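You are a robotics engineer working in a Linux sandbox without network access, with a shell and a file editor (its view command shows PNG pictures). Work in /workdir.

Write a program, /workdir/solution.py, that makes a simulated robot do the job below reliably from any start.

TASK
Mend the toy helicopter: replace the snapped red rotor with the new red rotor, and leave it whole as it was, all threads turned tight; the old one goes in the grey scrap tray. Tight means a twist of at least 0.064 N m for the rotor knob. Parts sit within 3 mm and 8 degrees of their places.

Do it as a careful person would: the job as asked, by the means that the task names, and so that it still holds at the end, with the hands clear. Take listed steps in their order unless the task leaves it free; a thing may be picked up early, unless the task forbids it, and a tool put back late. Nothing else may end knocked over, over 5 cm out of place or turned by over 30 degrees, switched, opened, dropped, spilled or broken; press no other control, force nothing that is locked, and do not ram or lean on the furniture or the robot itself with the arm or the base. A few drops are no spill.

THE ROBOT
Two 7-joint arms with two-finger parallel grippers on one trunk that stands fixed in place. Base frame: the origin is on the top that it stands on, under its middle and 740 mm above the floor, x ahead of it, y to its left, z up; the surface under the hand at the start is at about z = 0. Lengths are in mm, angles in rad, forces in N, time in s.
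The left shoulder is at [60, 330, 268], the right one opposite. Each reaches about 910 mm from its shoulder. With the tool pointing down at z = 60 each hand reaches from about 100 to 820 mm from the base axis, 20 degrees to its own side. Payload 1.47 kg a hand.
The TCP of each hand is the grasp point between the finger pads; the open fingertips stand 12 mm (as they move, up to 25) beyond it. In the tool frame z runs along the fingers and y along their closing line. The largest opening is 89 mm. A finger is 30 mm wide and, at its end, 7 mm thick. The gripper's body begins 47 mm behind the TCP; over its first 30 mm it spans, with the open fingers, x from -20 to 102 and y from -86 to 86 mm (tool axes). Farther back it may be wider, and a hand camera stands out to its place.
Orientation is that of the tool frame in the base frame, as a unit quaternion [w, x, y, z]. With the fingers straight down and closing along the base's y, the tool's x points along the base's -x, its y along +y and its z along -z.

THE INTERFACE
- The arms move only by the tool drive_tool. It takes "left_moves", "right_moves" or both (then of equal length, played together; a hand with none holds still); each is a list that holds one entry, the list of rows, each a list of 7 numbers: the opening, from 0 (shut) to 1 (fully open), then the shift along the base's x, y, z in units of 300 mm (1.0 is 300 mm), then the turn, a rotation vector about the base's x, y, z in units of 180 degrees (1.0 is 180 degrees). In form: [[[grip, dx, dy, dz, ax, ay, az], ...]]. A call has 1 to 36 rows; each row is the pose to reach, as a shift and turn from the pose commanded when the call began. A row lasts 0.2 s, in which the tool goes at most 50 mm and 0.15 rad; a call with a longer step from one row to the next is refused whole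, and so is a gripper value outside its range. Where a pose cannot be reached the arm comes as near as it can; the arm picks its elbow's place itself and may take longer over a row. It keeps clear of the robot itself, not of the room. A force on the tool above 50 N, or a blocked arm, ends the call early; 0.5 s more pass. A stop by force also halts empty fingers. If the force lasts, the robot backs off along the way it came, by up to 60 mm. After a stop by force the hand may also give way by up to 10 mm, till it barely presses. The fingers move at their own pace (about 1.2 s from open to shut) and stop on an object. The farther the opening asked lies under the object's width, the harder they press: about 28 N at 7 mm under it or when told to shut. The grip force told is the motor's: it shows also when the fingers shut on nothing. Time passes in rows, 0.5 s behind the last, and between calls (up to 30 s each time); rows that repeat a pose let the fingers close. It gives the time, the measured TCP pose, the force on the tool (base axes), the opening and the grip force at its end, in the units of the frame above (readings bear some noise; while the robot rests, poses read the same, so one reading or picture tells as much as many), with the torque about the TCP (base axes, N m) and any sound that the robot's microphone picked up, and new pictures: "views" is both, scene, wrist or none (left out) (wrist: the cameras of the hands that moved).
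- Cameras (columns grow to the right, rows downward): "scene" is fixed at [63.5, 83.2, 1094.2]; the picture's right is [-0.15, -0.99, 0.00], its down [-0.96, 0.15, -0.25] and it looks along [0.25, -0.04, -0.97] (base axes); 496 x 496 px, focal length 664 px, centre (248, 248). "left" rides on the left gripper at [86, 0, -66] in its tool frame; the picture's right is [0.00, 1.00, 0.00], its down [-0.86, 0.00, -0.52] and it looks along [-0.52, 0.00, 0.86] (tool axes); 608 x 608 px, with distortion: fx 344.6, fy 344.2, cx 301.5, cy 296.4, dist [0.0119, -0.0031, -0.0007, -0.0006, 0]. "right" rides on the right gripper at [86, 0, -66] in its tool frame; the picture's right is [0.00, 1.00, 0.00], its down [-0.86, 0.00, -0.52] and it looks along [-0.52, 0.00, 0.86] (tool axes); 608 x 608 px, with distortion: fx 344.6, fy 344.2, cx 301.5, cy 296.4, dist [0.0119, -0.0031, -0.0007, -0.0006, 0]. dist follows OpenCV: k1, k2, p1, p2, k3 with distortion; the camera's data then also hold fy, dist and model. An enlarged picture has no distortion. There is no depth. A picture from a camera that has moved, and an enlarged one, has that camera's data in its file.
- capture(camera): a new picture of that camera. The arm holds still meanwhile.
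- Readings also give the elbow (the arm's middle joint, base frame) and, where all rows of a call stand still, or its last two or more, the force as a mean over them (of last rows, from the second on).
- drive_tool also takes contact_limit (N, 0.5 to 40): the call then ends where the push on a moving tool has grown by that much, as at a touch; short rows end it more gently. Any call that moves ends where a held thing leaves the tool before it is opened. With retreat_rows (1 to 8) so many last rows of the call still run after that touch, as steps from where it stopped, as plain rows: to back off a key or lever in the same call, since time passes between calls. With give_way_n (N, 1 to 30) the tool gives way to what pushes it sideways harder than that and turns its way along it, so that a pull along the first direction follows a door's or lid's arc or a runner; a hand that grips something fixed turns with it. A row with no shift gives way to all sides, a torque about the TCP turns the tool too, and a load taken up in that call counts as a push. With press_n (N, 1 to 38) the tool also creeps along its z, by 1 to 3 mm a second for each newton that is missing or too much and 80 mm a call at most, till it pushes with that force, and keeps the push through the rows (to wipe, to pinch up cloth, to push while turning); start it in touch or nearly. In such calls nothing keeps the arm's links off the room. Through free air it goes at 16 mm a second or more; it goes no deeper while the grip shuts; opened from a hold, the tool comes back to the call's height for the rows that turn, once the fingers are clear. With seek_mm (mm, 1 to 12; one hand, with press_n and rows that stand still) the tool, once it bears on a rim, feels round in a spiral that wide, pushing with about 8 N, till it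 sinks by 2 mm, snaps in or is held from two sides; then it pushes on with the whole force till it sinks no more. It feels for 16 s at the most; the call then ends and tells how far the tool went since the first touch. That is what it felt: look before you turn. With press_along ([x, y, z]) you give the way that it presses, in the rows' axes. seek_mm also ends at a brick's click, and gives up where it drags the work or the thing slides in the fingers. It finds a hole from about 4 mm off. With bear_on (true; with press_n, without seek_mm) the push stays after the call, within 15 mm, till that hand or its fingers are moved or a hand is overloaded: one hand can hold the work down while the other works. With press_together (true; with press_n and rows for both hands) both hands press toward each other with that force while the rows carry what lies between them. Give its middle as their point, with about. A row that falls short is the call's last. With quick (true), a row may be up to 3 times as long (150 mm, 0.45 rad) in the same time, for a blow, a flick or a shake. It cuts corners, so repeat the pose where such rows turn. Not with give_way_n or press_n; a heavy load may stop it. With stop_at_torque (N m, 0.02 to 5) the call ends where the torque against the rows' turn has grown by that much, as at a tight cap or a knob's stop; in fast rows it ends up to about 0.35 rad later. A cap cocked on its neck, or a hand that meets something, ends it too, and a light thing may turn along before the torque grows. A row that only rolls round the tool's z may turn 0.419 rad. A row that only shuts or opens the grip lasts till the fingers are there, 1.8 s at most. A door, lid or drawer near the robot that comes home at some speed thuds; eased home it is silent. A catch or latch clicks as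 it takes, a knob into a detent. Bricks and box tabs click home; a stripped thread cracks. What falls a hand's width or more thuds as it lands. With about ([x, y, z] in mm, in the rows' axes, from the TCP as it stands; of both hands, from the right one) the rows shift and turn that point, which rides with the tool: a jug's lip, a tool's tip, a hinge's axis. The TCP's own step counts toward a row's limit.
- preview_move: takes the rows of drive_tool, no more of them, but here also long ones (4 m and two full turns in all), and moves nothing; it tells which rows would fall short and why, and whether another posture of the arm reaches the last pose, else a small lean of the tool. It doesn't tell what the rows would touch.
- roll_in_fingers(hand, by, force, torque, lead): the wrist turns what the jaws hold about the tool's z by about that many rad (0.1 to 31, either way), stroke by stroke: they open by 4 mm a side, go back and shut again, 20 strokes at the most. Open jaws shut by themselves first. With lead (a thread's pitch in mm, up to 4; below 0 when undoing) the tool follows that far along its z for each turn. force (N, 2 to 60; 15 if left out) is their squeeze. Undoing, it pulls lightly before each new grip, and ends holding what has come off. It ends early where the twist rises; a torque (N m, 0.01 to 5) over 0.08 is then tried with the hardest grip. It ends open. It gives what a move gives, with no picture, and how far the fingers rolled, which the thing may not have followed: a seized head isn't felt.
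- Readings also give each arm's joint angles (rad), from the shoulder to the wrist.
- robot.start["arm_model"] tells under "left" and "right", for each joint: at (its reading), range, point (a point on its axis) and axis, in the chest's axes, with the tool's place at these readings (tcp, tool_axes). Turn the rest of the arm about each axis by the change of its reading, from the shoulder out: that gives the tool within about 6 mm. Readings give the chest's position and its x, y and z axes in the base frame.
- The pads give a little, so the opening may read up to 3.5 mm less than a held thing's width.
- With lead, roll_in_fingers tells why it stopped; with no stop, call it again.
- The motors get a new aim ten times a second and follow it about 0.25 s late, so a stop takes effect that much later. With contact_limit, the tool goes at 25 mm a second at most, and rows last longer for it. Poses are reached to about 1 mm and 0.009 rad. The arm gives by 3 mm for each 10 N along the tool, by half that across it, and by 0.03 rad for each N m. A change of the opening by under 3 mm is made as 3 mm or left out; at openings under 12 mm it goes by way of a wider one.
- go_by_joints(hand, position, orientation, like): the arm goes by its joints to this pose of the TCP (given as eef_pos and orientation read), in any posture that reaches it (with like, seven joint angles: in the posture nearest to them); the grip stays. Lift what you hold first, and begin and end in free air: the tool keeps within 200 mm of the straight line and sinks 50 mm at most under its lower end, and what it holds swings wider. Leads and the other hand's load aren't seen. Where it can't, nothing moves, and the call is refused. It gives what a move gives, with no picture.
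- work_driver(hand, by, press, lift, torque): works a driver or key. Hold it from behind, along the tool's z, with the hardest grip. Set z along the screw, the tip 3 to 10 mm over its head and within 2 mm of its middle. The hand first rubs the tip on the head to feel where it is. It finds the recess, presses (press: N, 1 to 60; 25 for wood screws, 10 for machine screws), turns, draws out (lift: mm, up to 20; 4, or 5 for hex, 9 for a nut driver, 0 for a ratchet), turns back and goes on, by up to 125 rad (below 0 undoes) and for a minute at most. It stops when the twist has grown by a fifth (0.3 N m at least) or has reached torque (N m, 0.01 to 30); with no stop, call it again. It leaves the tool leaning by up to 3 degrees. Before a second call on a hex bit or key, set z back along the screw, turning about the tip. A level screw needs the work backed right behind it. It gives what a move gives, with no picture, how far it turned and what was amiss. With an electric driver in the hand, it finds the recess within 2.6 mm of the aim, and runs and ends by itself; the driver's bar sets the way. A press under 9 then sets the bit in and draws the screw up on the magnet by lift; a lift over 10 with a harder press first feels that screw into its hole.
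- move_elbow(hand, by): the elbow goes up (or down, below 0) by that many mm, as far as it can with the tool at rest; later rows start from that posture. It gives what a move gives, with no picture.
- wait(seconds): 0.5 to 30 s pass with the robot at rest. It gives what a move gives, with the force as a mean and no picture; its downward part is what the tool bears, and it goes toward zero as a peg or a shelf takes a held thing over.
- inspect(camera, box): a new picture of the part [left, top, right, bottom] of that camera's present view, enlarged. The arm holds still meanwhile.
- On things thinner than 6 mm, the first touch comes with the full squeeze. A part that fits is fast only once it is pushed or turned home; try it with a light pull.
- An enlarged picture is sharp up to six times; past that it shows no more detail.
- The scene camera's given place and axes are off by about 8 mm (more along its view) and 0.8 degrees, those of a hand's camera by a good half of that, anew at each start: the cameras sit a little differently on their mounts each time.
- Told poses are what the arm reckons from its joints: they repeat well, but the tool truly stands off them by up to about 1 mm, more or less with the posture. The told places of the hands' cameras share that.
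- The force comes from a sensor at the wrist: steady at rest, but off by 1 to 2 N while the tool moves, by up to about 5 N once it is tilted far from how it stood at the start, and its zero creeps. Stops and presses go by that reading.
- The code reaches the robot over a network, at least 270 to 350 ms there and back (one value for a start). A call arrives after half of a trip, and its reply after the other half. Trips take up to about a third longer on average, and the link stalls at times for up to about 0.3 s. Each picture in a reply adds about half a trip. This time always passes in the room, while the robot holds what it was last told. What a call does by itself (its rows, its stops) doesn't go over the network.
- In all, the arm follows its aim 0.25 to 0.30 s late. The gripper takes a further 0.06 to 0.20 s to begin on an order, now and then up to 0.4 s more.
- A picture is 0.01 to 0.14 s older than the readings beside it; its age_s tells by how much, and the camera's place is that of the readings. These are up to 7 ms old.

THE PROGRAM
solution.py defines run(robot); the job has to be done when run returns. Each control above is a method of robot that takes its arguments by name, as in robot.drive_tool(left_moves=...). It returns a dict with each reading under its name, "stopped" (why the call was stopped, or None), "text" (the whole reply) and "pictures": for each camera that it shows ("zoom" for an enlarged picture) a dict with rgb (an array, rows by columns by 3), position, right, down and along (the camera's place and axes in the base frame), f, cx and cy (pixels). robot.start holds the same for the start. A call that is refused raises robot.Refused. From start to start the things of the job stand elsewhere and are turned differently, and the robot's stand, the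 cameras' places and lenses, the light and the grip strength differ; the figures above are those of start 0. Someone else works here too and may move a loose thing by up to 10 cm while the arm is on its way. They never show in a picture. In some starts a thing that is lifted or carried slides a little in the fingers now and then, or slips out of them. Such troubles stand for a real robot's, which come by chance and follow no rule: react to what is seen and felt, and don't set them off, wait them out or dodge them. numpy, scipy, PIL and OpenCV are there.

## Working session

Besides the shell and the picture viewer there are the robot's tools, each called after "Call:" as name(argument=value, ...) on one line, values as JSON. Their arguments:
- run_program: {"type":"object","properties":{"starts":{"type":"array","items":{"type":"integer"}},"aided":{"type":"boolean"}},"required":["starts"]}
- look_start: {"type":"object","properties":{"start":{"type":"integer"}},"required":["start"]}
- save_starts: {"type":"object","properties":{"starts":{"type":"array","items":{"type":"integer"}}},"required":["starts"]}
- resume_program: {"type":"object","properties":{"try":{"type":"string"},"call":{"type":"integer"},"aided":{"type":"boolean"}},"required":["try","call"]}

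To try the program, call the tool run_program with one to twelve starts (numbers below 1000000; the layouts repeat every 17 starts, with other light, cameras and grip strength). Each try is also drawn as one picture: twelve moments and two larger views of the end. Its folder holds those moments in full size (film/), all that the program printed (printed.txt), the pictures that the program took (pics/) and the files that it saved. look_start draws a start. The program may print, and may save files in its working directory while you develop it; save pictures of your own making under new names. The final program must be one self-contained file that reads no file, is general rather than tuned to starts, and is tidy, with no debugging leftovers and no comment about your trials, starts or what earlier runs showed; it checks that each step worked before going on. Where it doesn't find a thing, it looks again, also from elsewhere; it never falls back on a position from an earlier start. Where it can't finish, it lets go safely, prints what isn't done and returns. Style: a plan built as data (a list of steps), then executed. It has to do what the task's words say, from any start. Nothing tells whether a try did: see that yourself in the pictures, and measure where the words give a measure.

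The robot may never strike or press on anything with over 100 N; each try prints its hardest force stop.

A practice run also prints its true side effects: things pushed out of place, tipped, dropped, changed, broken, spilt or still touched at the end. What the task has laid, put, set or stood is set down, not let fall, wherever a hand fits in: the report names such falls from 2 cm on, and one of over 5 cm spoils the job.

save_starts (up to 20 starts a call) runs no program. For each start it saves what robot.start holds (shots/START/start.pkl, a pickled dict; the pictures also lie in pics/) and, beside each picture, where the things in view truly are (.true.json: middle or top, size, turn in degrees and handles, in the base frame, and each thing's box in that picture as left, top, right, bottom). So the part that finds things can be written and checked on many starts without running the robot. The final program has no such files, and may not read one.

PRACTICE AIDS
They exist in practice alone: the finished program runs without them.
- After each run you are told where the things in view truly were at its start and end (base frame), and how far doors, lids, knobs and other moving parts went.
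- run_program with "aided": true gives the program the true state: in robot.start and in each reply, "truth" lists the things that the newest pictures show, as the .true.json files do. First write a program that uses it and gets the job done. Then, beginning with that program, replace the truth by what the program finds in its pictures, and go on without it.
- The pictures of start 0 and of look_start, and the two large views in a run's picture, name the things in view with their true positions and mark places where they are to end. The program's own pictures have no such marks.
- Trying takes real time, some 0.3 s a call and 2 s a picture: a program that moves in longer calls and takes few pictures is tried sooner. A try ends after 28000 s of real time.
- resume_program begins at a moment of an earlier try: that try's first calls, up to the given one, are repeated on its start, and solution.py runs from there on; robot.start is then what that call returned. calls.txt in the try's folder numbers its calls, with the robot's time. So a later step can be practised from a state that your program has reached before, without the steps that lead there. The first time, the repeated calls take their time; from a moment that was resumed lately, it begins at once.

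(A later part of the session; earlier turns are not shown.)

View /workdir/pics/all_a.png

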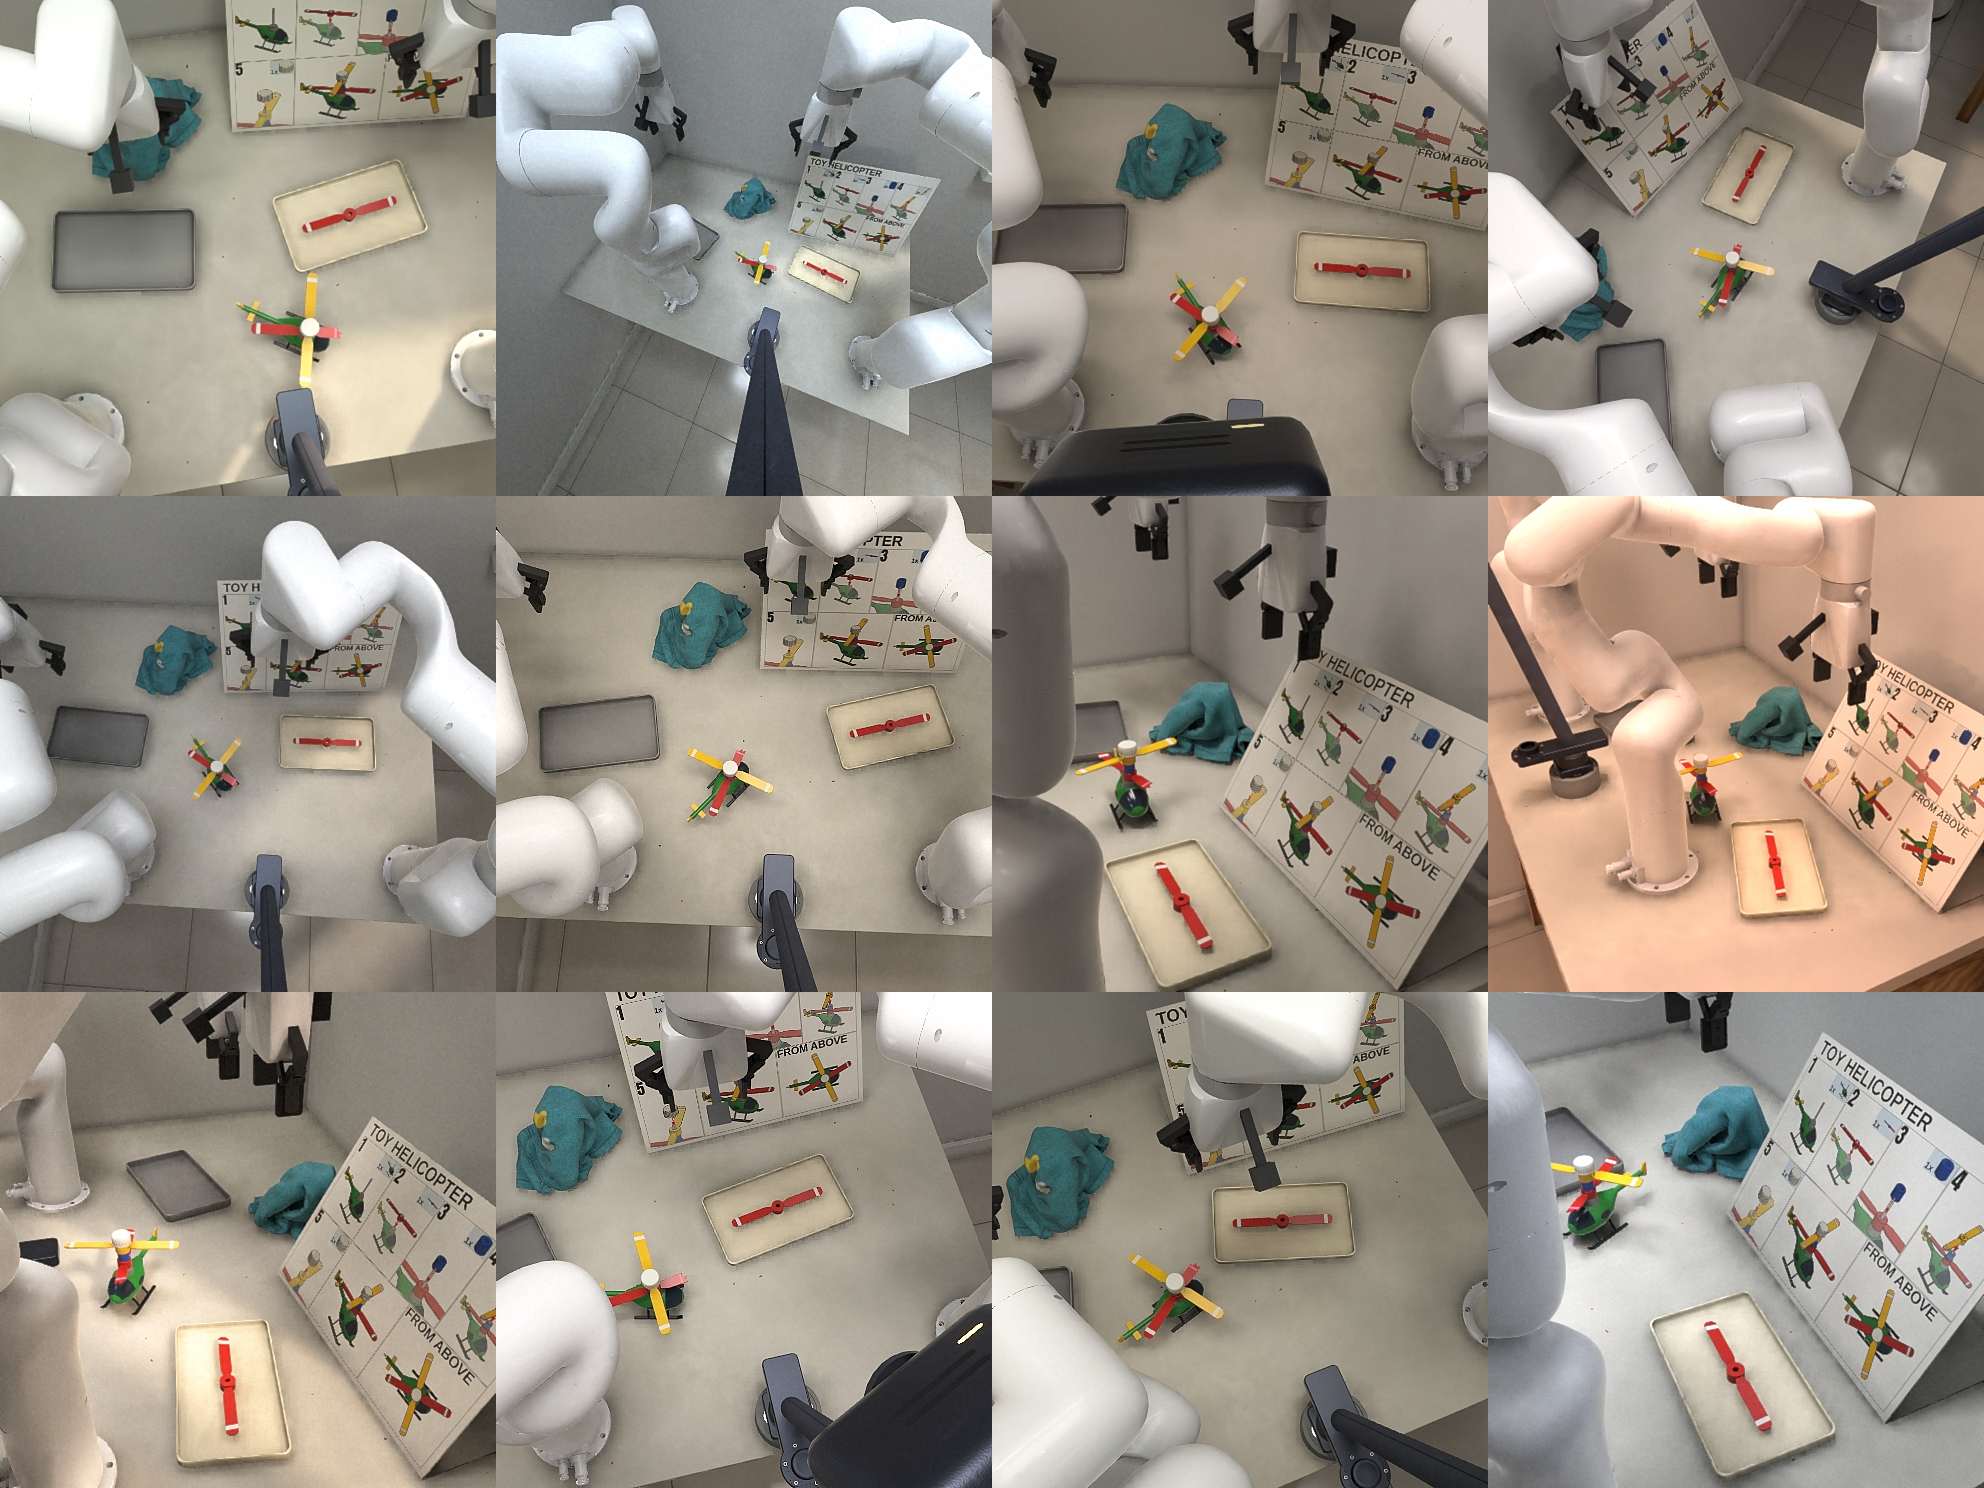

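View /workdir/pics/all_b.png

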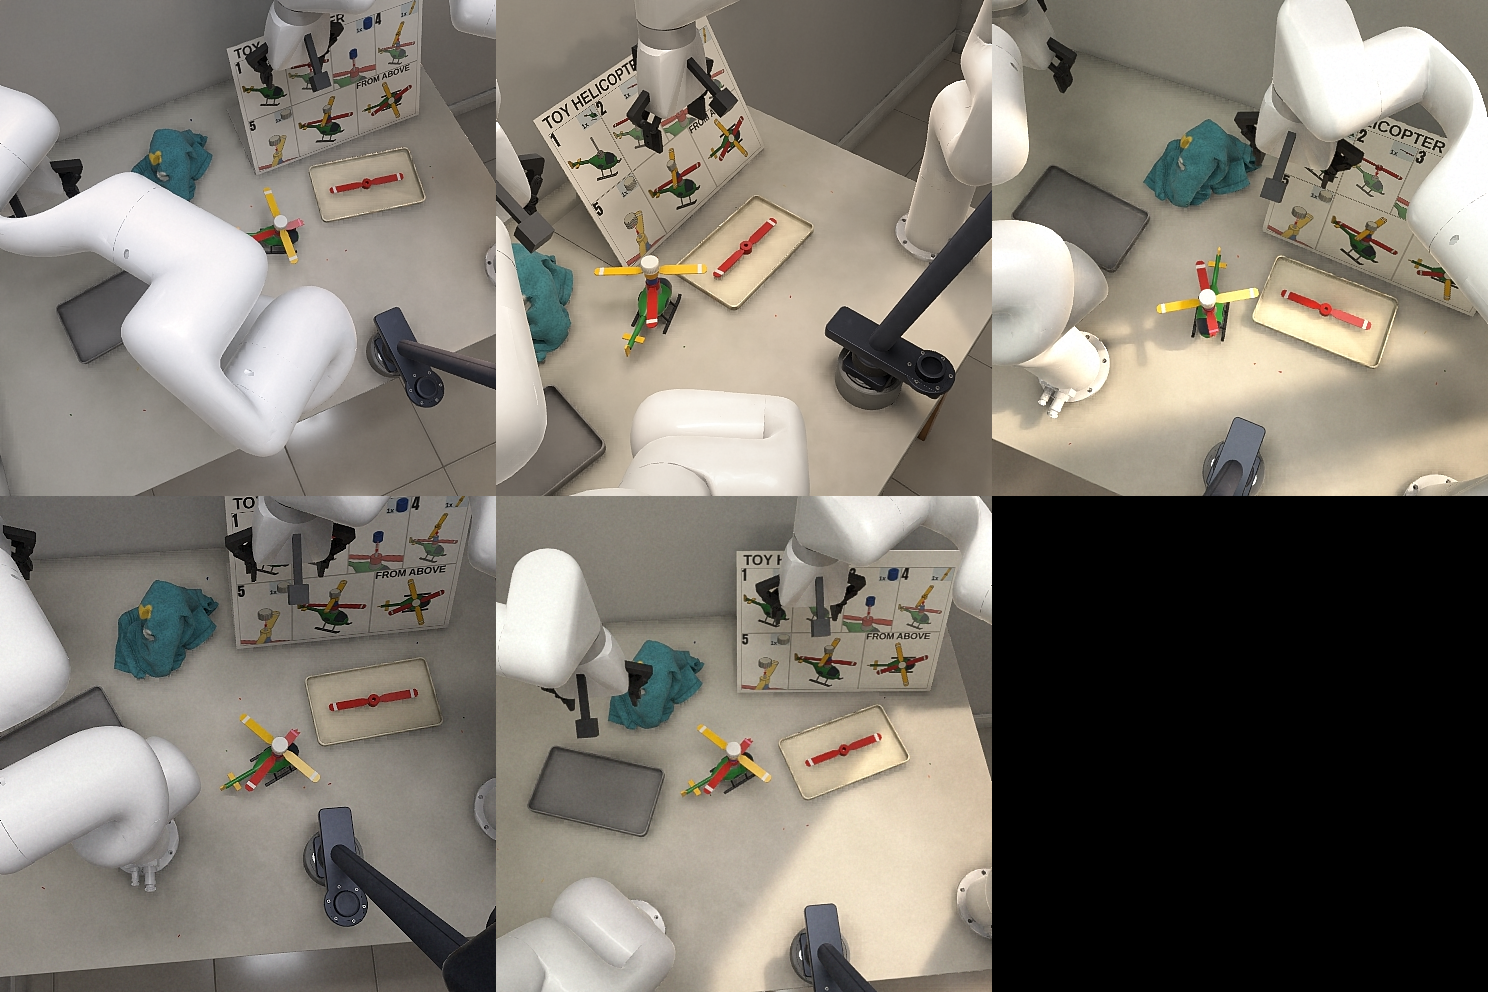

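```bash
cd /workdir; cat > tab.py <<'E'
import json,pickle,glob
for i in range(17):
    d=pickle.load(open(f'shots/{i}/start.pkl','rb'))
    T={}
    for f in glob.glob(f'shots/{i}/pics/*.true.json'):
        for t in json.load(open(f))['things']:
            T[t['name']]=t
    print('---',i,'L',d['left_eef_pos'],'R',d['right_eef_pos'],'cam',d['pictures']['scene']['position'],d['pictures']['scene']['f'], 'sh',d['arm_model']['left']['point'][0],d['arm_model']['right']['point'][0], d['chest position'])
    for n,t in sorted(T.items()):
        print('   ',n,t.get('centre',t.get('top')),t.get('size'),t.get('yaw'),t.get('foot_top_z'))
E
python3 tab.py
```

```text
--- 0 L [426.6, 178.5, 285.2] R [435.7, -240.0, 336.4] cam [  63.5   83.2 1094.2] 664.1 sh [60.0, 330.0, 0.0] [60.0, -330.0, 0.0] [0.0, -0.1, 268.0]
    cream spares tray [351.0, -154.0, 7.0] [240.0, 140.0, 14.0] -81.0 [0.0, 14.0]
    grey scrap tray [347.0, 234.0, 10.0] [240.0, 140.0, 20.0] -98.0 [0.0, 20.0]
    heli tray left [347.0, 234.0, 4.0] [234.0, 134.0] -98.0 None
    helicopter leaflet [614.0, -196.0, 133.0] [420.0, 193.0, 265.0] -95.0 [0.0, 265.0]
    new red rotor [351.0, -154.0, 11.0] [172.0, 21.0, 14.0] -81.0 [4.0, 18.0]
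    rotor knob [159.0, -38.0, 119.0] [28.0, 28.0, 15.0] -122.0 [111.0, 126.0]
    snapped red rotor [162.0, -23.0, 73.0] [141.0, 21.0, 14.0] -102.0 [66.0, 80.0]
    teal painting t-shirt [563.0, 170.0, 37.0] None None None
    toy helicopter [178.0, -7.0, 61.0] [162.0, 60.0, 121.0] -122.0 [0.0, 121.0]
    yellow rotor [159.0, -38.0, 103.0] [172.0, 21.0, 14.0] -14.0 [96.0, 110.0]
--- 1 L [446.1, 490.2, 327.8] R [462.2, 19.5, 359.0] cam [-94.7  24.1 780.3] 220.9 sh [60.0, 330.0, 0.0] [60.0, -330.0, 0.0] [0.0, -0.0, 268.0]
    cream spares tray [294.0, -145.0, 7.0] [240.0, 140.0, 14.0] -99.0 [0.0, 14.0]
    grey scrap tray [276.0, 414.0, 10.0] [240.0, 140.0, 20.0] -105.0 [0.0, 20.0]
    helicopter leaflet [534.0, -175.0, 133.0] [420.0, 193.0, 265.0] -86.0 [0.0, 265.0]
    new red rotor [294.0, -145.0, 11.0] [172.0, 21.0, 14.0] -99.0 [4.0, 18.0]
    rotor knob [214.0, 77.0, 119.0] [28.0, 28.0, 15.0] -104.0 [111.0, 126.0]
    snapped red rotor [212.0, 92.0, 73.0] [141.0, 21.0, 14.0] -84.0 [66.0, 80.0]
    teal painting t-shirt [513.0, 220.0, 37.0] None None None
    toy helicopter [223.0, 113.0, 61.0] [162.0, 60.0, 121.0] -104.0 [0.0, 121.0]
    yellow rotor [214.0, 77.0, 103.0] [172.0, 21.0, 14.0] 3.0 [96.0, 110.0]
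--- 2 L [444.6, 355.6, 339.6] R [508.9, -43.9, 349.0] cam [-137.3  -29.5 1067.8] 632.8 sh [60.0, 330.0, 0.0] [60.0, -330.0, 0.0] [-0.0, 0.0, 267.9]
    cream spares tray [334.0, -196.0, 7.0] [240.0, 140.0, 14.0] -92.0 [0.0, 14.0]
    grey scrap tray [374.0, 358.0, 10.0] [240.0, 140.0, 20.0] -86.0 [0.0, 20.0]
    heli tray left [374.0, 358.0, 4.0] [234.0, 134.0] -86.0 None
    helicopter leaflet [562.0, -238.0, 133.0] [420.0, 193.0, 265.0] -101.0 [0.0, 265.0]
    new red rotor [334.0, -196.0, 11.0] [172.0, 21.0, 14.0] -92.0 [4.0, 18.0]
    rotor knob [199.0, 61.0, 119.0] [28.0, 28.0, 15.0] -143.0 [111.0, 126.0]
    snapped red rotor [208.0, 74.0, 73.0] [141.0, 21.0, 14.0] -123.0 [66.0, 80.0]
    teal painting t-shirt [563.0, 171.0, 37.0] None None None
    toy helicopter [229.0, 84.0, 61.0] [162.0, 60.0, 121.0] -143.0 [0.0, 121.0]
    yellow rotor [199.0, 61.0, 103.0] [172.0, 21.0, 14.0] -35.0 [96.0, 110.0]
--- 3 L [344.7, 308.9, 367.5] R [518.3, -28.5, 321.5] cam [  49.9  400.  1043. ] 509.7 sh [60.0, 330.0, 0.0] [60.0, -330.0, 0.0] [-0.1, 0.1, 268.3]
    cream spares tray [309.0, -196.0, 7.0] [240.0, 140.0, 14.0] -88.0 [0.0, 14.0]
    grey scrap tray [277.0, 375.0, 10.0] [240.0, 140.0, 20.0] -56.0 [0.0, 20.0]
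    heli tray left [277.0, 375.0, 4.0] [234.0, 134.0] -56.0 None
    helicopter leaflet [552.0, -195.0, 133.0] [420.0, 193.0, 265.0] -99.0 [0.0, 265.0]
    new red rotor [309.0, -196.0, 11.0] [172.0, 21.0, 14.0] -88.0 [4.0, 18.0]
    rotor knob [225.0, 58.0, 119.0] [28.0, 28.0, 15.0] -97.0 [111.0, 126.0]
    rotor spacer [225.0, 58.0, 88.0] [18.0, 17.0, 16.0] -97.0 [80.0, 96.0]
    snapped red rotor [221.0, 73.0, 73.0] [141.0, 21.0, 14.0] -77.0 [66.0, 80.0]
    teal painting t-shirt [513.0, 221.0, 37.0] None None None
    toy helicopter [229.0, 95.0, 61.0] [162.0, 60.0, 121.0] -97.0 [0.0, 121.0]
    yellow rotor [225.0, 58.0, 103.0] [172.0, 21.0, 14.0] 11.0 [96.0, 110.0]
--- 4 L [384.1, 470.7, 322.3] R [391.3, 7.4, 386.2] cam [  19.6   39.2 1086. ] 444.3 sh [60.0, 330.0, 0.0] [60.0, -330.0, 0.0] [0.1, -0.1, 267.9]
    cream spares tray [363.0, -134.0, 7.0] [240.0, 140.0, 14.0] -89.0 [0.0, 14.0]
    grey scrap tray [344.0, 447.0, 10.0] [240.0, 140.0, 20.0] -93.0 [0.0, 20.0]
    heli tray left [344.0, 447.0, 4.0] [234.0, 134.0] -93.0 None
    helicopter leaflet [597.0, -65.0, 133.0] [420.0, 193.0, 265.0] -86.0 [0.0, 265.0]
    new red rotor [363.0, -134.0, 11.0] [172.0, 21.0, 14.0] -89.0 [4.0, 18.0]
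    rotor knob [256.0, 128.0, 119.0] [28.0, 28.0, 15.0] -141.0 [111.0, 126.0]
    rotor spacer [256.0, 128.0, 88.0] [18.0, 17.0, 16.0] -141.0 [80.0, 96.0]
    snapped red rotor [264.0, 141.0, 73.0] [141.0, 21.0, 14.0] -121.0 [66.0, 80.0]
    teal painting t-shirt [563.0, 270.0, 37.0] None None None
    toy helicopter [285.0, 151.0, 61.0] [162.0, 60.0, 121.0] -141.0 [0.0, 121.0]
    yellow rotor [256.0, 128.0, 103.0] [172.0, 21.0, 14.0] -33.0 [96.0, 110.0]
--- 5 L [418.0, 441.9, 344.4] R [501.8, -6.4, 287.9] cam [ -29.4   61.9 1093.3] 562.8 sh [60.0, 330.0, 0.0] [60.0, -330.0, 0.0] [-0.0, 0.1, 267.9]
    cream spares tray [355.0, -229.0, 7.0] [240.0, 140.0, 14.0] -74.0 [0.0, 14.0]
    grey scrap tray [314.0, 368.0, 10.0] [240.0, 140.0, 20.0] -80.0 [0.0, 20.0]
    heli tray left [314.0, 368.0, 4.0] [234.0, 134.0] -80.0 None
    helicopter leaflet [575.0, -166.0, 133.0] [420.0, 193.0, 265.0] -89.0 [0.0, 265.0]
    new red rotor [355.0, -229.0, 11.0] [172.0, 21.0, 14.0] -74.0 [4.0, 18.0]
    rotor knob [223.0, 93.0, 119.0] [28.0, 28.0, 15.0] -41.0 [111.0, 126.0]
    snapped red rotor [208.0, 98.0, 73.0] [141.0, 21.0, 14.0] -21.0 [66.0, 80.0]
    teal painting t-shirt [563.0, 171.0, 37.0] None None None
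    toy helicopter [195.0, 117.0, 61.0] [162.0, 60.0, 121.0] -41.0 [0.0, 121.0]
    yellow rotor [223.0, 93.0, 103.0] [172.0, 21.0, 14.0] 67.0 [96.0, 110.0]
--- 6 L [442.2, 474.2, 336.0] R [462.1, -26.0, 294.7] cam [  43.7 -713.1  554.2] 617.8 sh [60.0, 330.0, 0.0] [60.0, -330.0, 0.0] [0.3, -0.1, 268.0]
    cream spares tray [248.0, -143.0, 7.0] [240.0, 140.0, 14.0] -90.0 [0.0, 14.0]
    grey scrap tray [269.0, 405.0, 10.0] [240.0, 140.0, 20.0] -101.0 [0.0, 20.0]
    heli tray left [269.0, 405.0, 4.0] [234.0, 134.0] -101.0 None
    helicopter leaflet [496.0, -155.0, 133.0] [420.0, 193.0, 265.0] -87.0 [0.0, 265.0]
    new red rotor [248.0, -143.0, 11.0] [172.0, 21.0, 14.0] -90.0 [4.0, 18.0]
    rotor knob [259.0, 93.0, 119.0] [28.0, 28.0, 15.0] -94.0 [111.0, 126.0]
    rotor spacer [259.0, 93.0, 88.0] [18.0, 17.0, 16.0] -94.0 [80.0, 96.0]
    snapped red rotor [255.0, 107.0, 73.0] [141.0, 21.0, 14.0] -74.0 [66.0, 80.0]
    teal painting t-shirt [463.0, 270.0, 37.0] None None None
    toy helicopter [262.0, 129.0, 61.0] [162.0, 60.0, 121.0] -94.0 [0.0, 121.0]
    yellow rotor [259.0, 93.0, 103.0] [172.0, 21.0, 14.0] 14.0 [96.0, 110.0]
--- 7 L [317.5, -44.4, 389.6] R [365.9, -389.6, 309.1] cam [ -229.7 -1217.5   809.6] 681.4 sh [60.0, 330.0, 0.0] [60.0, -330.0, 0.0] [-0.0, -0.1, 268.1]
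    cream spares tray [236.0, -415.0, 7.0] [240.0, 140.0, 14.0] -112.0 [0.0, 14.0]
    grey scrap tray [199.0, 146.0, 10.0] [240.0, 140.0, 20.0] -78.0 [0.0, 20.0]
    heli tray left [199.0, 146.0, 4.0] [234.0, 134.0] -78.0 None
    helicopter leaflet [503.0, -425.0, 133.0] [420.0, 193.0, 265.0] -90.0 [0.0, 265.0]
    new red rotor [236.0, -415.0, 11.0] [172.0, 21.0, 14.0] -112.0 [4.0, 18.0]
    rotor knob [194.0, -210.0, 119.0] [28.0, 28.0, 15.0] -107.0 [111.0, 126.0]
    rotor spacer [194.0, -210.0, 88.0] [18.0, 17.0, 16.0] -107.0 [80.0, 96.0]
    snapped red rotor [193.0, -195.0, 73.0] [141.0, 21.0, 14.0] -87.0 [66.0, 80.0]
    teal painting t-shirt [463.0, -30.0, 37.0] None None None
    toy helicopter [204.0, -175.0, 61.0] [162.0, 60.0, 121.0] -107.0 [0.0, 121.0]
    yellow rotor [194.0, -210.0, 103.0] [172.0, 21.0, 14.0] 1.0 [96.0, 110.0]
--- 8 L [363.8, 145.0, 318.4] R [371.2, -125.1, 374.0] cam [ 165.9 -802.3  651. ] 618.7 sh [60.0, 330.0, 0.0] [60.0, -330.0, 0.0] [-0.0, -0.1, 267.9]
    cream spares tray [279.0, -242.0, 7.0] [240.0, 140.0, 14.0] -99.0 [0.0, 14.0]
    grey scrap tray [298.0, 309.0, 10.0] [240.0, 140.0, 20.0] -76.0 [0.0, 20.0]
    heli tray left [298.0, 309.0, 4.0] [234.0, 134.0] -76.0 None
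    helicopter leaflet [538.0, -215.0, 133.0] [420.0, 193.0, 265.0] -83.0 [0.0, 265.0]
    new red rotor [279.0, -242.0, 11.0] [172.0, 21.0, 14.0] -99.0 [4.0, 18.0]
    rotor knob [168.0, -19.0, 119.0] [28.0, 28.0, 15.0] -122.0 [111.0, 126.0]
    rotor spacer [168.0, -19.0, 88.0] [18.0, 17.0, 16.0] -122.0 [80.0, 96.0]
    snapped red rotor [171.0, -4.0, 73.0] [141.0, 21.0, 14.0] -102.0 [66.0, 80.0]
    teal painting t-shirt [513.0, 120.0, 37.0] None None None
    toy helicopter [187.0, 13.0, 61.0] [162.0, 60.0, 121.0] -122.0 [0.0, 121.0]
    yellow rotor [168.0, -19.0, 103.0] [172.0, 21.0, 14.0] -14.0 [96.0, 110.0]
--- 9 L [394.6, 470.9, 382.0] R [390.0, 33.3, 330.7] cam [-119.1  104.5 1064.8] 660.6 sh [60.0, 330.0, 0.0] [60.0, -330.0, 0.0] [0.0, -0.1, 268.0]
    cream spares tray [351.0, -71.0, 7.0] [240.0, 140.0, 14.0] -80.0 [0.0, 14.0]
    grey scrap tray [334.0, 443.0, 10.0] [240.0, 140.0, 20.0] -74.0 [0.0, 20.0]
    heli tray left [334.0, 443.0, 4.0] [234.0, 134.0] -74.0 None
    helicopter leaflet [619.0, -69.0, 133.0] [420.0, 193.0, 265.0] -87.0 [0.0, 265.0]
    new red rotor [351.0, -71.0, 11.0] [172.0, 21.0, 14.0] -80.0 [4.0, 18.0]
    rotor knob [227.0, 162.0, 119.0] [28.0, 28.0, 15.0] -103.0 [111.0, 126.0]
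    snapped red rotor [225.0, 178.0, 73.0] [141.0, 21.0, 14.0] -83.0 [66.0, 80.0]
    teal painting t-shirt [563.0, 270.0, 37.0] None None None
    toy helicopter [236.0, 198.0, 61.0] [162.0, 60.0, 121.0] -103.0 [0.0, 121.0]
    yellow rotor [228.0, 162.0, 103.0] [172.0, 21.0, 14.0] 5.0 [96.0, 110.0]
--- 10 L [347.9, 386.3, 335.2] R [318.5, 33.6, 381.9] cam [ -68.1  172.  1091.8] 681.4 sh [60.0, 330.0, 0.0] [60.0, -330.0, 0.0] [0.1, -0.0, 267.9]
    cream spares tray [345.0, -62.0, 7.0] [240.0, 140.0, 14.0] -109.0 [0.0, 14.0]
    grey scrap tray [362.0, 433.0, 10.0] [240.0, 140.0, 20.0] -104.0 [0.0, 20.0]
    heli tray left [362.0, 433.0, 4.0] [234.0, 134.0] -104.0 None
    helicopter leaflet [576.0, -157.0, 133.0] [420.0, 193.0, 265.0] -93.0 [0.0, 265.0]
    new red rotor [345.0, -62.0, 11.0] [172.0, 21.0, 14.0] -109.0 [4.0, 18.0]
    rotor knob [272.0, 150.0, 119.0] [28.0, 28.0, 15.0] -73.0 [111.0, 126.0]
    rotor spacer [272.0, 150.0, 88.0] [18.0, 17.0, 16.0] -73.0 [80.0, 96.0]
    snapped red rotor [262.0, 162.0, 73.0] [141.0, 21.0, 14.0] -53.0 [66.0, 80.0]
    teal painting t-shirt [563.0, 270.0, 37.0] None None None
    toy helicopter [261.0, 185.0, 61.0] [162.0, 60.0, 121.0] -73.0 [0.0, 121.0]
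    yellow rotor [272.0, 150.0, 103.0] [172.0, 21.0, 14.0] 35.0 [96.0, 110.0]
--- 11 L [375.8, 470.7, 335.0] R [387.1, 57.7, 316.5] cam [  47.7 -657.5  653.3] 674.6 sh [60.0, 330.0, 0.0] [60.0, -330.0, 0.0] [0.0, 0.0, 267.9]
    cream spares tray [292.0, -210.0, 7.0] [240.0, 140.0, 14.0] -96.0 [0.0, 14.0]
    grey scrap tray [259.0, 368.0, 10.0] [240.0, 140.0, 20.0] -84.0 [0.0, 20.0]
    heli tray left [259.0, 368.0, 4.0] [234.0, 134.0] -84.0 None
    helicopter leaflet [513.0, -143.0, 133.0] [420.0, 193.0, 265.0] -94.0 [0.0, 265.0]
    new red rotor [292.0, -210.0, 11.0] [172.0, 21.0, 14.0] -96.0 [4.0, 18.0]
    rotor knob [243.0, 135.0, 119.0] [28.0, 28.0, 15.0] -156.0 [111.0, 126.0]
    rotor spacer [243.0, 135.0, 88.0] [18.0, 17.0, 16.0] -156.0 [80.0, 96.0]
    snapped red rotor [254.0, 146.0, 73.0] [141.0, 21.0, 14.0] -136.0 [66.0, 80.0]
    teal painting t-shirt [513.0, 220.0, 37.0] None None None
    toy helicopter [277.0, 150.0, 61.0] [162.0, 60.0, 121.0] -156.0 [0.0, 121.0]
    yellow rotor [243.0, 135.0, 103.0] [172.0, 21.0, 14.0] -48.0 [96.0, 110.0]
--- 12 L [395.8, 481.4, 373.9] R [506.4, 17.2, 311.2] cam [7.0000e-01 3.0140e+02 1.0826e+03] 507.3 sh [60.0, 330.0, 0.0] [60.0, -330.0, 0.0] [-0.1, 0.1, 268.1]
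    cream spares tray [358.0, -123.0, 7.0] [240.0, 140.0, 14.0] -101.0 [0.0, 14.0]
    grey scrap tray [304.0, 484.0, 10.0] [240.0, 140.0, 20.0] -83.0 [0.0, 20.0]
    heli tray left [304.0, 484.0, 4.0] [234.0, 134.0] -83.0 None
    helicopter leaflet [572.0, -114.0, 133.0] [420.0, 193.0, 265.0] -91.0 [0.0, 265.0]
    new red rotor [358.0, -123.0, 11.0] [172.0, 21.0, 14.0] -101.0 [4.0, 18.0]
    rotor knob [314.0, 115.0, 119.0] [28.0, 28.0, 15.0] -112.0 [111.0, 126.0]
    snapped red rotor [314.0, 131.0, 73.0] [141.0, 21.0, 14.0] -92.0 [66.0, 80.0]
    teal painting t-shirt [563.0, 271.0, 37.0] None None None
    toy helicopter [327.0, 149.0, 61.0] [162.0, 60.0, 121.0] -112.0 [0.0, 121.0]
    yellow rotor [314.0, 115.0, 103.0] [172.0, 21.0, 14.0] -4.0 [96.0, 110.0]
--- 13 L [333.7, 319.6, 361.8] R [390.2, -34.3, 280.1] cam [-168.6  558.   906.7] 681.4 sh [60.0, 330.0, 0.0] [60.0, -330.0, 0.0] [0.0, -0.0, 267.8]
    cream spares tray [306.0, -100.0, 7.0] [240.0, 140.0, 14.0] -91.0 [0.0, 14.0]
    grey scrap tray [321.0, 425.0, 10.0] [240.0, 140.0, 20.0] -99.0 [0.0, 20.0]
    heli tray left [321.0, 425.0, 4.0] [234.0, 134.0] -99.0 None
    helicopter leaflet [536.0, -139.0, 133.0] [420.0, 193.0, 265.0] -88.0 [0.0, 265.0]
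    new red rotor [306.0, -100.0, 11.0] [172.0, 21.0, 14.0] -91.0 [4.0, 18.0]
    rotor knob [344.0, 95.0, 119.0] [28.0, 28.0, 15.0] -69.0 [111.0, 126.0]
    rotor spacer [344.0, 95.0, 88.0] [18.0, 17.0, 16.0] -69.0 [80.0, 96.0]
    snapped red rotor [334.0, 107.0, 73.0] [141.0, 21.0, 14.0] -49.0 [66.0, 80.0]
    teal painting t-shirt [513.0, 220.0, 37.0] None None None
    toy helicopter [330.0, 130.0, 61.0] [162.0, 60.0, 121.0] -69.0 [0.0, 121.0]
    yellow rotor [344.0, 95.0, 103.0] [172.0, 21.0, 14.0] 39.0 [96.0, 110.0]
--- 14 L [414.6, 488.8, 321.2] R [387.5, 60.1, 346.1] cam [ -52.9  -34.3 1074.2] 599.5 sh [60.0, 330.0, 0.0] [60.0, -330.0, 0.0] [-0.1, 0.1, 267.9]
    cream spares tray [320.0, -52.0, 7.0] [240.0, 140.0, 14.0] -91.0 [0.0, 14.0]
    grey scrap tray [325.0, 452.0, 10.0] [240.0, 140.0, 20.0] -97.0 [0.0, 20.0]
    heli tray left [325.0, 452.0, 4.0] [234.0, 134.0] -97.0 None
    helicopter leaflet [514.0, -101.0, 133.0] [420.0, 193.0, 265.0] -93.0 [0.0, 265.0]
    new red rotor [320.0, -52.0, 11.0] [172.0, 21.0, 14.0] -91.0 [4.0, 18.0]
    rotor knob [230.0, 138.0, 119.0] [28.0, 28.0, 15.0] -166.0 [111.0, 126.0]
    rotor spacer [230.0, 138.0, 88.0] [18.0, 17.0, 16.0] -166.0 [80.0, 96.0]
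    snapped red rotor [243.0, 147.0, 73.0] [141.0, 21.0, 14.0] -146.0 [66.0, 80.0]
    teal painting t-shirt [513.0, 271.0, 37.0] None None None
    toy helicopter [266.0, 147.0, 61.0] [162.0, 60.0, 121.0] -166.0 [0.0, 121.0]
    yellow rotor [230.0, 138.0, 103.0] [172.0, 21.0, 14.0] -58.0 [96.0, 110.0]
--- 15 L [422.1, 487.8, 321.9] R [386.5, 63.7, 333.5] cam [ -87.7  153.4 1104.6] 610.5 sh [60.0, 330.0, 0.0] [60.0, -330.0, 0.0] [-0.0, 0.0, 268.0]
    cream spares tray [287.0, -114.0, 7.0] [240.0, 140.0, 14.0] -84.0 [0.0, 14.0]
    grey scrap tray [243.0, 477.0, 10.0] [240.0, 140.0, 20.0] -64.0 [0.0, 20.0]
    helicopter leaflet [519.0, -70.0, 133.0] [420.0, 193.0, 265.0] -88.0 [0.0, 265.0]
    new red rotor [287.0, -114.0, 11.0] [172.0, 21.0, 14.0] -84.0 [4.0, 18.0]
    rotor knob [183.0, 81.0, 119.0] [28.0, 28.0, 15.0] -64.0 [111.0, 126.0]
    snapped red rotor [172.0, 91.0, 73.0] [141.0, 21.0, 14.0] -44.0 [66.0, 80.0]
    teal painting t-shirt [463.0, 271.0, 37.0] None None None
    toy helicopter [167.0, 114.0, 61.0] [162.0, 60.0, 121.0] -64.0 [0.0, 121.0]
    yellow rotor [183.0, 81.0, 103.0] [172.0, 21.0, 14.0] 44.0 [96.0, 110.0]
--- 16 L [385.8, 320.0, 296.1] R [522.2, -13.7, 294.2] cam [ -39.3  146.2 1031.7] 541.1 sh [60.0, 330.0, 0.0] [60.0, -330.0, 0.0] [0.1, -0.1, 268.1]
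    cream spares tray [384.0, -108.0, 7.0] [240.0, 140.0, 14.0] -73.0 [0.0, 14.0]
    grey scrap tray [338.0, 392.0, 10.0] [240.0, 140.0, 20.0] -108.0 [0.0, 20.0]
    heli tray left [338.0, 392.0, 4.0] [234.0, 134.0] -108.0 None
    helicopter leaflet [620.0, -117.0, 133.0] [420.0, 193.0, 265.0] -94.0 [0.0, 265.0]
    new red rotor [384.0, -108.0, 11.0] [172.0, 21.0, 14.0] -73.0 [4.0, 18.0]
    rotor knob [357.0, 121.0, 119.0] [28.0, 28.0, 15.0] -62.0 [111.0, 126.0]
    rotor spacer [357.0, 121.0, 88.0] [18.0, 17.0, 16.0] -62.0 [80.0, 96.0]
    snapped red rotor [345.0, 131.0, 73.0] [141.0, 21.0, 14.0] -42.0 [66.0, 80.0]
    teal painting t-shirt [563.0, 271.0, 37.0] None None None
    toy helicopter [340.0, 154.0, 61.0] [162.0, 60.0, 121.0] -62.0 [0.0, 121.0]
    yellow rotor [357.0, 121.0, 103.0] [172.0, 21.0, 14.0] 46.0 [96.0, 110.0]
```

```bash
mkdir -p /workdir/dev && cd /workdir/dev && cat > base.py <<'E'
import math
import numpy as np
import cv2
from scipy.spatial.transform import Rotation as Rot

def down(yaw, lean=0.0):
    """Tool frame with fingers down, tool x (camera side) toward yaw."""
    x = np.array([math.cos(yaw), math.sin(yaw), 0.0]); z = np.array([0, 0, -1.0])
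    R = np.column_stack([x, np.cross(z, x), z])
    return R @ Rot.from_rotvec([0, lean, 0]).as_matrix()

class Bot:
    def __init__(s, robot):
        s.r = robot; s.last = robot.start
        s.grip = {h: robot.start[h + '_grip_width'] / 88.8 for h in ('left', 'right')}
    def pos(s, h): return np.array(s.last[h + '_eef_pos'], float)
    def rot(s, h):
        q = s.last[h + '_orientation']
        return Rot.from_quat([q[1], q[2], q[3], q[0]]).as_matrix()
    def call(s, name, **k):
        r = getattr(s.r, name)(**k)
        if 'left_eef_pos' in r: s.last = r
        return r
    def move(s, h, p=None, R=None, grip=None, step=40, astep=0.13, hold=0, **k):
        p0, R0 = s.pos(h), s.rot(h)
        p = p0 if p is None else np.array(p, float)
        R = R0 if R is None else R
        if grip is not None: s.grip[h] = grip
        d = p - p0; a = Rot.from_matrix(R @ R0.T).as_rotvec()
        n = max(1, math.ceil(np.linalg.norm(d) / step), math.ceil(np.linalg.norm(a) / astep))
        rows = [[min(1, s.grip[h]), *(d * i / n / 300), *(a * i / n / math.pi)] for i in range(1, n + 1)]
        rows += [rows[-1]] * hold
        rows = [[float(v) for v in r] for r in rows]
        r = s.call('drive_tool', **{h + '_moves': [rows]}, **k)
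        return r
def truth(r):
    return {t['name']: t for t in r['truth']} if isinstance(r['truth'], list) else r['truth']
def brief(r, h):
    return {k: r.get(k) for k in ['time', 'stopped', h + '_eef_pos', h + '_orientation', h + '_ft_force', h + '_ft_torque', h + '_grip_width', h + '_gripper_force', h + '_joint angles']}
E
cat > e1.py <<'E'
def run(robot):
    b = Bot(robot)
    print(type(robot.start['truth']), str(robot.start['truth'])[:600])
    print([k for k in dir(robot) if not k.startswith('_')])
    K = np.array([357, 121, 119.])
    N = np.array([384, -108, 18.])
    r = b.move('right', [400, -110, 330], down(math.pi))
    r = robot.capture(camera='right'); print(r.keys()); print(r['text'])
    r = b.move('right', [380, -110, 260], down(math.pi, -0.7)); print(r['text'])
    r = robot.capture(camera='right')
    r = b.move('right', [380, -110, 260], down(math.pi))
    r = b.move('right', N + [-10, 0, 40], down(math.pi)); print(r['text'])
    r = robot.capture(camera='right')
    r = robot.inspect(camera='right', box=[230, 230, 370, 370]); print(r['text']); print({k: v for k, v in r['pictures']['zoom'].items() if k != 'rgb'}, r['pictures']['zoom']['rgb'].shape)
    r = b.move('right', N + [-10, 0, 200], down(math.pi))
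    r = b.move('right', K + [0, 0, 60], down(math.pi)); print(r['text'])
    r = robot.capture(camera='right')
    r = b.move('right', K + [0, -40, 60], down(-math.pi / 2)); print(r['text'])
    r = b.move('right', K + [0, -70, 0], down(-math.pi / 2, -0.6)); print(r['text'])
    r = robot.capture(camera='right')
E
cat base.py e1.py > ../solution.py
```

```text
(no output)
```

Call:
run_program(starts=[16], aided=true)

```text
start 16: the program ran to its end; ended at 24 s after 14 calls; force stops 0; side effects: heli rotor top is still touched; picture: runs/003_start16/film.png
truly, at the start (base frame, mm): toy helicopter middle [340.0, 154.0, 61.0], turned -62.0 degrees; new red rotor middle [384.0, -108.0, 11.0], turned -73.0 degrees; rotor spacer middle [357.0, 121.0, 88.0], turned -62.0 degrees; yellow rotor middle [357.0, 121.0, 103.0], turned 46.0 degrees; rotor knob middle [357.0, 121.0, 119.0], turned -62.0 degrees; snapped red rotor middle [345.0, 131.0, 73.0], turned -42.0 degrees; heli tray left top [338.0, 392.0, 4.0], turned -108.0 degrees; helicopter leaflet middle [620.0, -117.0, 133.0], turned -94.0 degrees; grey scrap tray middle [338.0, 392.0, 10.0], turned -108.0 degrees; teal painting t-shirt middle [563.0, 271.0, 37.0], its own corners (two of the hem, then the upper outer ends) [[483.0, 272.0, 2.0], [557.0, 282.0, 1.0], [612.0, 177.0, 1.0], [509.0, 354.0, 1.0]], the middle of its top edge [647.0, 257.0, 5.0], 19% lying open; cream spares tray middle [384.0, -108.0, 7.0], turned -73.0 degrees
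truly, at the end (base frame, mm): toy helicopter middle [340.0, 154.0, 61.0], turned -62.0 degrees; new red rotor middle [384.0, -108.0, 11.0], turned -73.0 degrees; rotor spacer middle [357.0, 121.0, 88.0], turned -63.0 degrees; yellow rotor middle [357.0, 121.0, 103.0], turned 44.0 degrees; rotor knob middle [357.0, 121.0, 119.0], turned -62.0 degrees; snapped red rotor middle [345.0, 131.0, 73.0], turned -42.0 degrees; heli tray left top [338.0, 392.0, 4.0], turned -108.0 degrees; cream spares tray middle [384.0, -108.0, 7.0], turned -73.0 degrees; grey scrap tray middle [338.0, 392.0, 10.0], turned -108.0 degrees; helicopter leaflet middle [620.0, -117.0, 133.0], turned -94.0 degrees; teal painting t-shirt middle [563.0, 271.0, 37.0], its own corners (two of the hem, then the upper outer ends) [[483.0, 272.0, 2.0], [557.0, 282.0, 1.0], [612.0, 177.0, 1.0], [509.0, 354.0, 1.0]], the middle of its top edge [647.0, 257.0, 5.0], 19% lying open
 'down': array([ 0.8563, -0.0017,  0.5166]), 'along': array([ 5.166e-01,  3.000e-04, -8.563e-01]), 'f': 1495.4, 'cx': 310.3, 'cy': 288.3, 'age_s': 0.037} (608, 608, 3)
time: 16.6
left_eef_pos: [385.8, 319.9, 296.1]
left_orientation: [0.0, 0.0, 1.0, 0.0]
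left_ft_force: [0.1, 0.0, -0.1]
left_ft_torque: [0.0, 0.02, 0.0]
left_grip_width: 88.8
left_gripper_force: 0.1
left_joint angles: [0.777, -0.646, -0.565, 2.318, -0.333, 1.401, -2.777]
left_elbow: [-21.0, 449.0, 529.0]
right_eef_pos: [357.4, 121.3, 180.1]
right_orientation: [0.003, 0.001, 1.0, -0.002]
right_ft_force: [0.0, -0.1, -0.1]
right_ft_torque: [0.01, 0.0, 0.01]
right_grip_width: 88.8
right_gripper_force: 0.1
right_joint angles: [0.447, 0.33, 0.609, 1.826, -0.222, 1.052, -1.998]
right_elbow: [168.9, -244.2, 530.9]
right joints allow a turn about the tool's z of: [5.236, -1.571]
chest position: [0.1, -0.1, 268.1]
chest axes: [[1.0, 0.0, 0.0], [0.0, 1.0, 0.0], [0.0, 0.0, 1.0]]
time: 20.7
left_eef_pos: [385.8, 319.9, 296.1]
left_orientation: [0.0, 0.0, 1.0, 0.0]
left_ft_force: [0.1, 0.1, -0.1]
left_ft_torque: [-0.01, 0.02, 0.0]
left_grip_width: 88.8
left_gripper_force: 0.1
left_joint angles: [0.777, -0.646, -0.565, 2.318, -0.333, 1.401, -2.777]
left_elbow: [-21.0, 449.0, 529.0]
right_eef_pos: [357.7, 80.5, 179.3]
right_orientation: [-0.003, -0.706, 0.708, -0.002]
right_ft_force: [0.1, 0.1, 0.1]
right_ft_torque: [-0.04, 0.0, 0.01]
right_grip_width: 88.8
right_gripper_force: 0.1
right_joint angles: [-0.244, 1.101, 1.682, 1.88, -1.089, 1.532, -3.058]
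right_elbow: [324.1, -341.9, 406.0]
right joints allow a turn about the tool's z of: [6.283, 0.0]
chest position: [0.1, -0.1, 268.1]
chest axes: [[1.0, 0.0, 0.0], [0.0, 1.0, 0.0], [0.0, 0.0, 1.0]]
time: 23.4
left_eef_pos: [385.8, 320.0, 296.1]
left_orientation: [0.0, 0.0, 1.0, 0.0]
left_ft_force: [0.1, 0.0, -0.3]
left_ft_torque: [0.01, 0.01, 0.0]
left_grip_width: 88.8
left_gripper_force: 0.1
left_joint angles: [0.775, -0.646, -0.565, 2.318, -0.333, 1.401, -2.777]
left_elbow: [-21.0, 449.0, 529.0]
right_eef_pos: [354.3, 52.3, 117.9]
right_orientation: [-0.211, 0.675, -0.675, -0.209]
right_ft_force: [1.1, 0.3, 0.4]
right_ft_torque: [-0.05, 0.11, 0.09]
right_grip_width: 88.8
right_gripper_force: 0.1
right_joint angles: [-0.775, 1.468, 1.573, 2.412, -1.552, 0.894, -3.06]
right_elbow: [304.9, -495.9, 297.9]
right joints allow a turn about the tool's z of: [6.109, 0.0]
chest position: [0.1, -0.1, 268.1]
chest axes: [[1.0, 0.0, 0.0], [0.0, 1.0, 0.0], [0.0, 0.0, 1.0]]
```

```bash
cd /workdir/runs/003_start16; ls . pics; cat calls.txt | cut -c1-200; head -c 3500 printed.txt
```

```text
.:
calls.txt
film
film.png
pics
printed.txt
solution.py

pics:
000_left.json
000_left.png
000_right.json
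000_right.png
000_scene.json
000_scene.png
002_right.json
002_right.png
004_right.json
004_right.png
009_right.json
009_right.png
010_zoom.json
010_zoom.png
014_right.json
014_right.png
018_right.json
018_right.png
1 2.4 s drive_tool
2 2.7 s capture
3 5.0 s drive_tool
4 5.3 s capture
5 7.7 s drive_tool
6 10.7 s drive_tool
7 11.0 s capture
8 11.5 s inspect
9 13.6 s drive_tool
10 16.6 s drive_tool
11 16.9 s capture
12 20.7 s drive_tool
13 23.4 s drive_tool
14 23.7 s capture
<class 'list'> [{'name': 'toy helicopter', 'centre': [340.0, 154.0, 61.0], 'size': [162.0, 60.0, 121.0], 'yaw': -62.0, 'tilt': 0, 'foot_top_z': [0.0, 121.0]}, {'name': 'new red rotor', 'centre': [384.0, -108.0, 11.0], 'size': [172.0, 21.0, 14.0], 'yaw': -73.0, 'tilt': 0, 'foot_top_z': [4.0, 18.0]}, {'name': 'rotor spacer', 'centre': [357.0, 121.0, 88.0], 'size': [18.0, 17.0, 16.0], 'yaw': -62.0, 'tilt': 0, 'foot_top_z': [80.0, 96.0]}, {'name': 'yellow rotor', 'centre': [357.0, 121.0, 103.0], 'size': [172.0, 21.0, 14.0], 'yaw': 46.0, 'tilt': 0, 'foot_top_z': [96.0, 110.0]}, {'name': 'rotor knob', 'centre': [3
['Refused', 'start']
dict_keys(['stopped', 'text', 'taken', 'truth', 'pictures'])
taken
time: 5.0
left_eef_pos: [385.7, 320.0, 296.1]
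left_orientation: [0.0, 0.0, 1.0, 0.0]
left_ft_force: [0.3, 0.0, -0.1]
left_ft_torque: [0.01, 0.04, 0.0]
left_grip_width: 88.8
left_gripper_force: 0.1
left_joint angles: [0.777, -0.646, -0.565, 2.318, -0.333, 1.401, -2.777]
left_elbow: [-21.0, 449.0, 529.0]
right_eef_pos: [380.5, -110.2, 260.2]
right_orientation: [0.341, 0.0, 0.94, 0.001]
right_ft_force: [-0.4, -1.6, -1.4]
right_ft_torque: [0.16, -0.17, 0.16]
right_grip_width: 88.8
right_gripper_force: 0.1
right_joint angles: [0.159, -0.77, 0.607, 2.759, -0.077, 0.504, -2.347]
right_elbow: [-115.1, -327.9, 508.9]
right joints allow a turn about the tool's z of: [5.236, -1.222]
chest position: [0.1, -0.1, 268.1]
chest axes: [[1.0, 0.0, 0.0], [0.0, 1.0, 0.0], [0.0, 0.0, 1.0]]
time: 10.7
left_eef_pos: [385.8, 320.0, 296.1]
left_orientation: [0.0, 0.0, 1.0, 0.0]
left_ft_force: [0.0, 0.0, -0.3]
left_ft_torque: [0.0, 0.0, 0.0]
left_grip_width: 88.8
left_gripper_force: 0.1
left_joint angles: [0.777, -0.646, -0.565, 2.318, -0.333, 1.401, -2.777]
left_elbow: [-21.0, 449.0, 529.0]
right_eef_pos: [374.2, -109.0, 58.0]
right_orientation: [0.0, 0.001, 1.0, 0.001]
right_ft_force: [-0.1, 0.0, 0.1]
right_ft_torque: [-0.01, -0.01, 0.0]
right_grip_width: 88.8
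right_gripper_force: 0.1
right_joint angles: [0.22, 0.047, 0.389, 2.559, -0.031, 0.539, -2.505]
right_elbow: [116.0, -296.9, 558.1]
right joints allow a turn about the tool's z of: [5.585, -0.524]
chest position: [0.1, -0.1, 268.1]
chest axes: [[1.0, 0.0, 0.0], [0.0, 1.0, 0.0], [0.0, 0.0, 1.0]]
4.34 times; it has an f, cx and cy of its own
{'position': array([ 287.5, -109.6,  124. ]), 'right': array([0.0014, 1.    , 0.0011]), 'down': array([ 0.8563, -0.0017,  0.5166]), 'along': array([ 5.166e-01,  3.000e-04, -8.563e-01]), 'f': 1495.4, 'cx': 310.3, 'cy': 288.3, 'age_s': 0.037} (608, 608, 3)
time: 16.6
left_eef_pos: [385.8, 319.9, 296.1]
left_orientation: [0.0, 0.0, 1.0, 0.0]
left_ft_force: [0.1, 0.0, -0.1]
left_ft_torque: [0.0, 0.02, 0.0]
left_grip_width: 88.8
left_gripper_force: 0.1
left_joint angles: [0.777, -0.646, -0.565, 2.318, -0.333, 1.401, -2.777]
left_elbow: [-21.0, 449.0, 529.0]
right_eef_pos: [357.4, 121.3, 180.1]
right_orientation: [0.003, 0.001, 1.0, -0.002]
right_ft_force: [0.0, -0.1, -0.1]
right_ft_torque: [0.01, 0.0, 0.01]
right_grip_width: 88.8
right_gripper_force: 0.1
right_joint angles: [0.447, 0.33, 0.609, 1.826, -0.222, 1.052, -1.998]
right_elbow: [168.9, -244.2, 530.9]
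right joints allow a turn about the tool's z of: [5.236, -1.571]
chest position: [0.1, -0.1, 268.1]
chest axes: [[1.0, 0.0, 0.0], [0.0, 1.0, 0.0], [0.0, 0.0, 1.0]]
time: 20.7
left_eef_pos: [385.8, 319.9, 296.1]
left_orientation: [0.0, 0.0, 1.0, 0.0]
left_ft_force: [0.1, 0.1, -0.1]
left_ft_torque: [-0.01, 0.02, 0.0]
left_grip_wid
```

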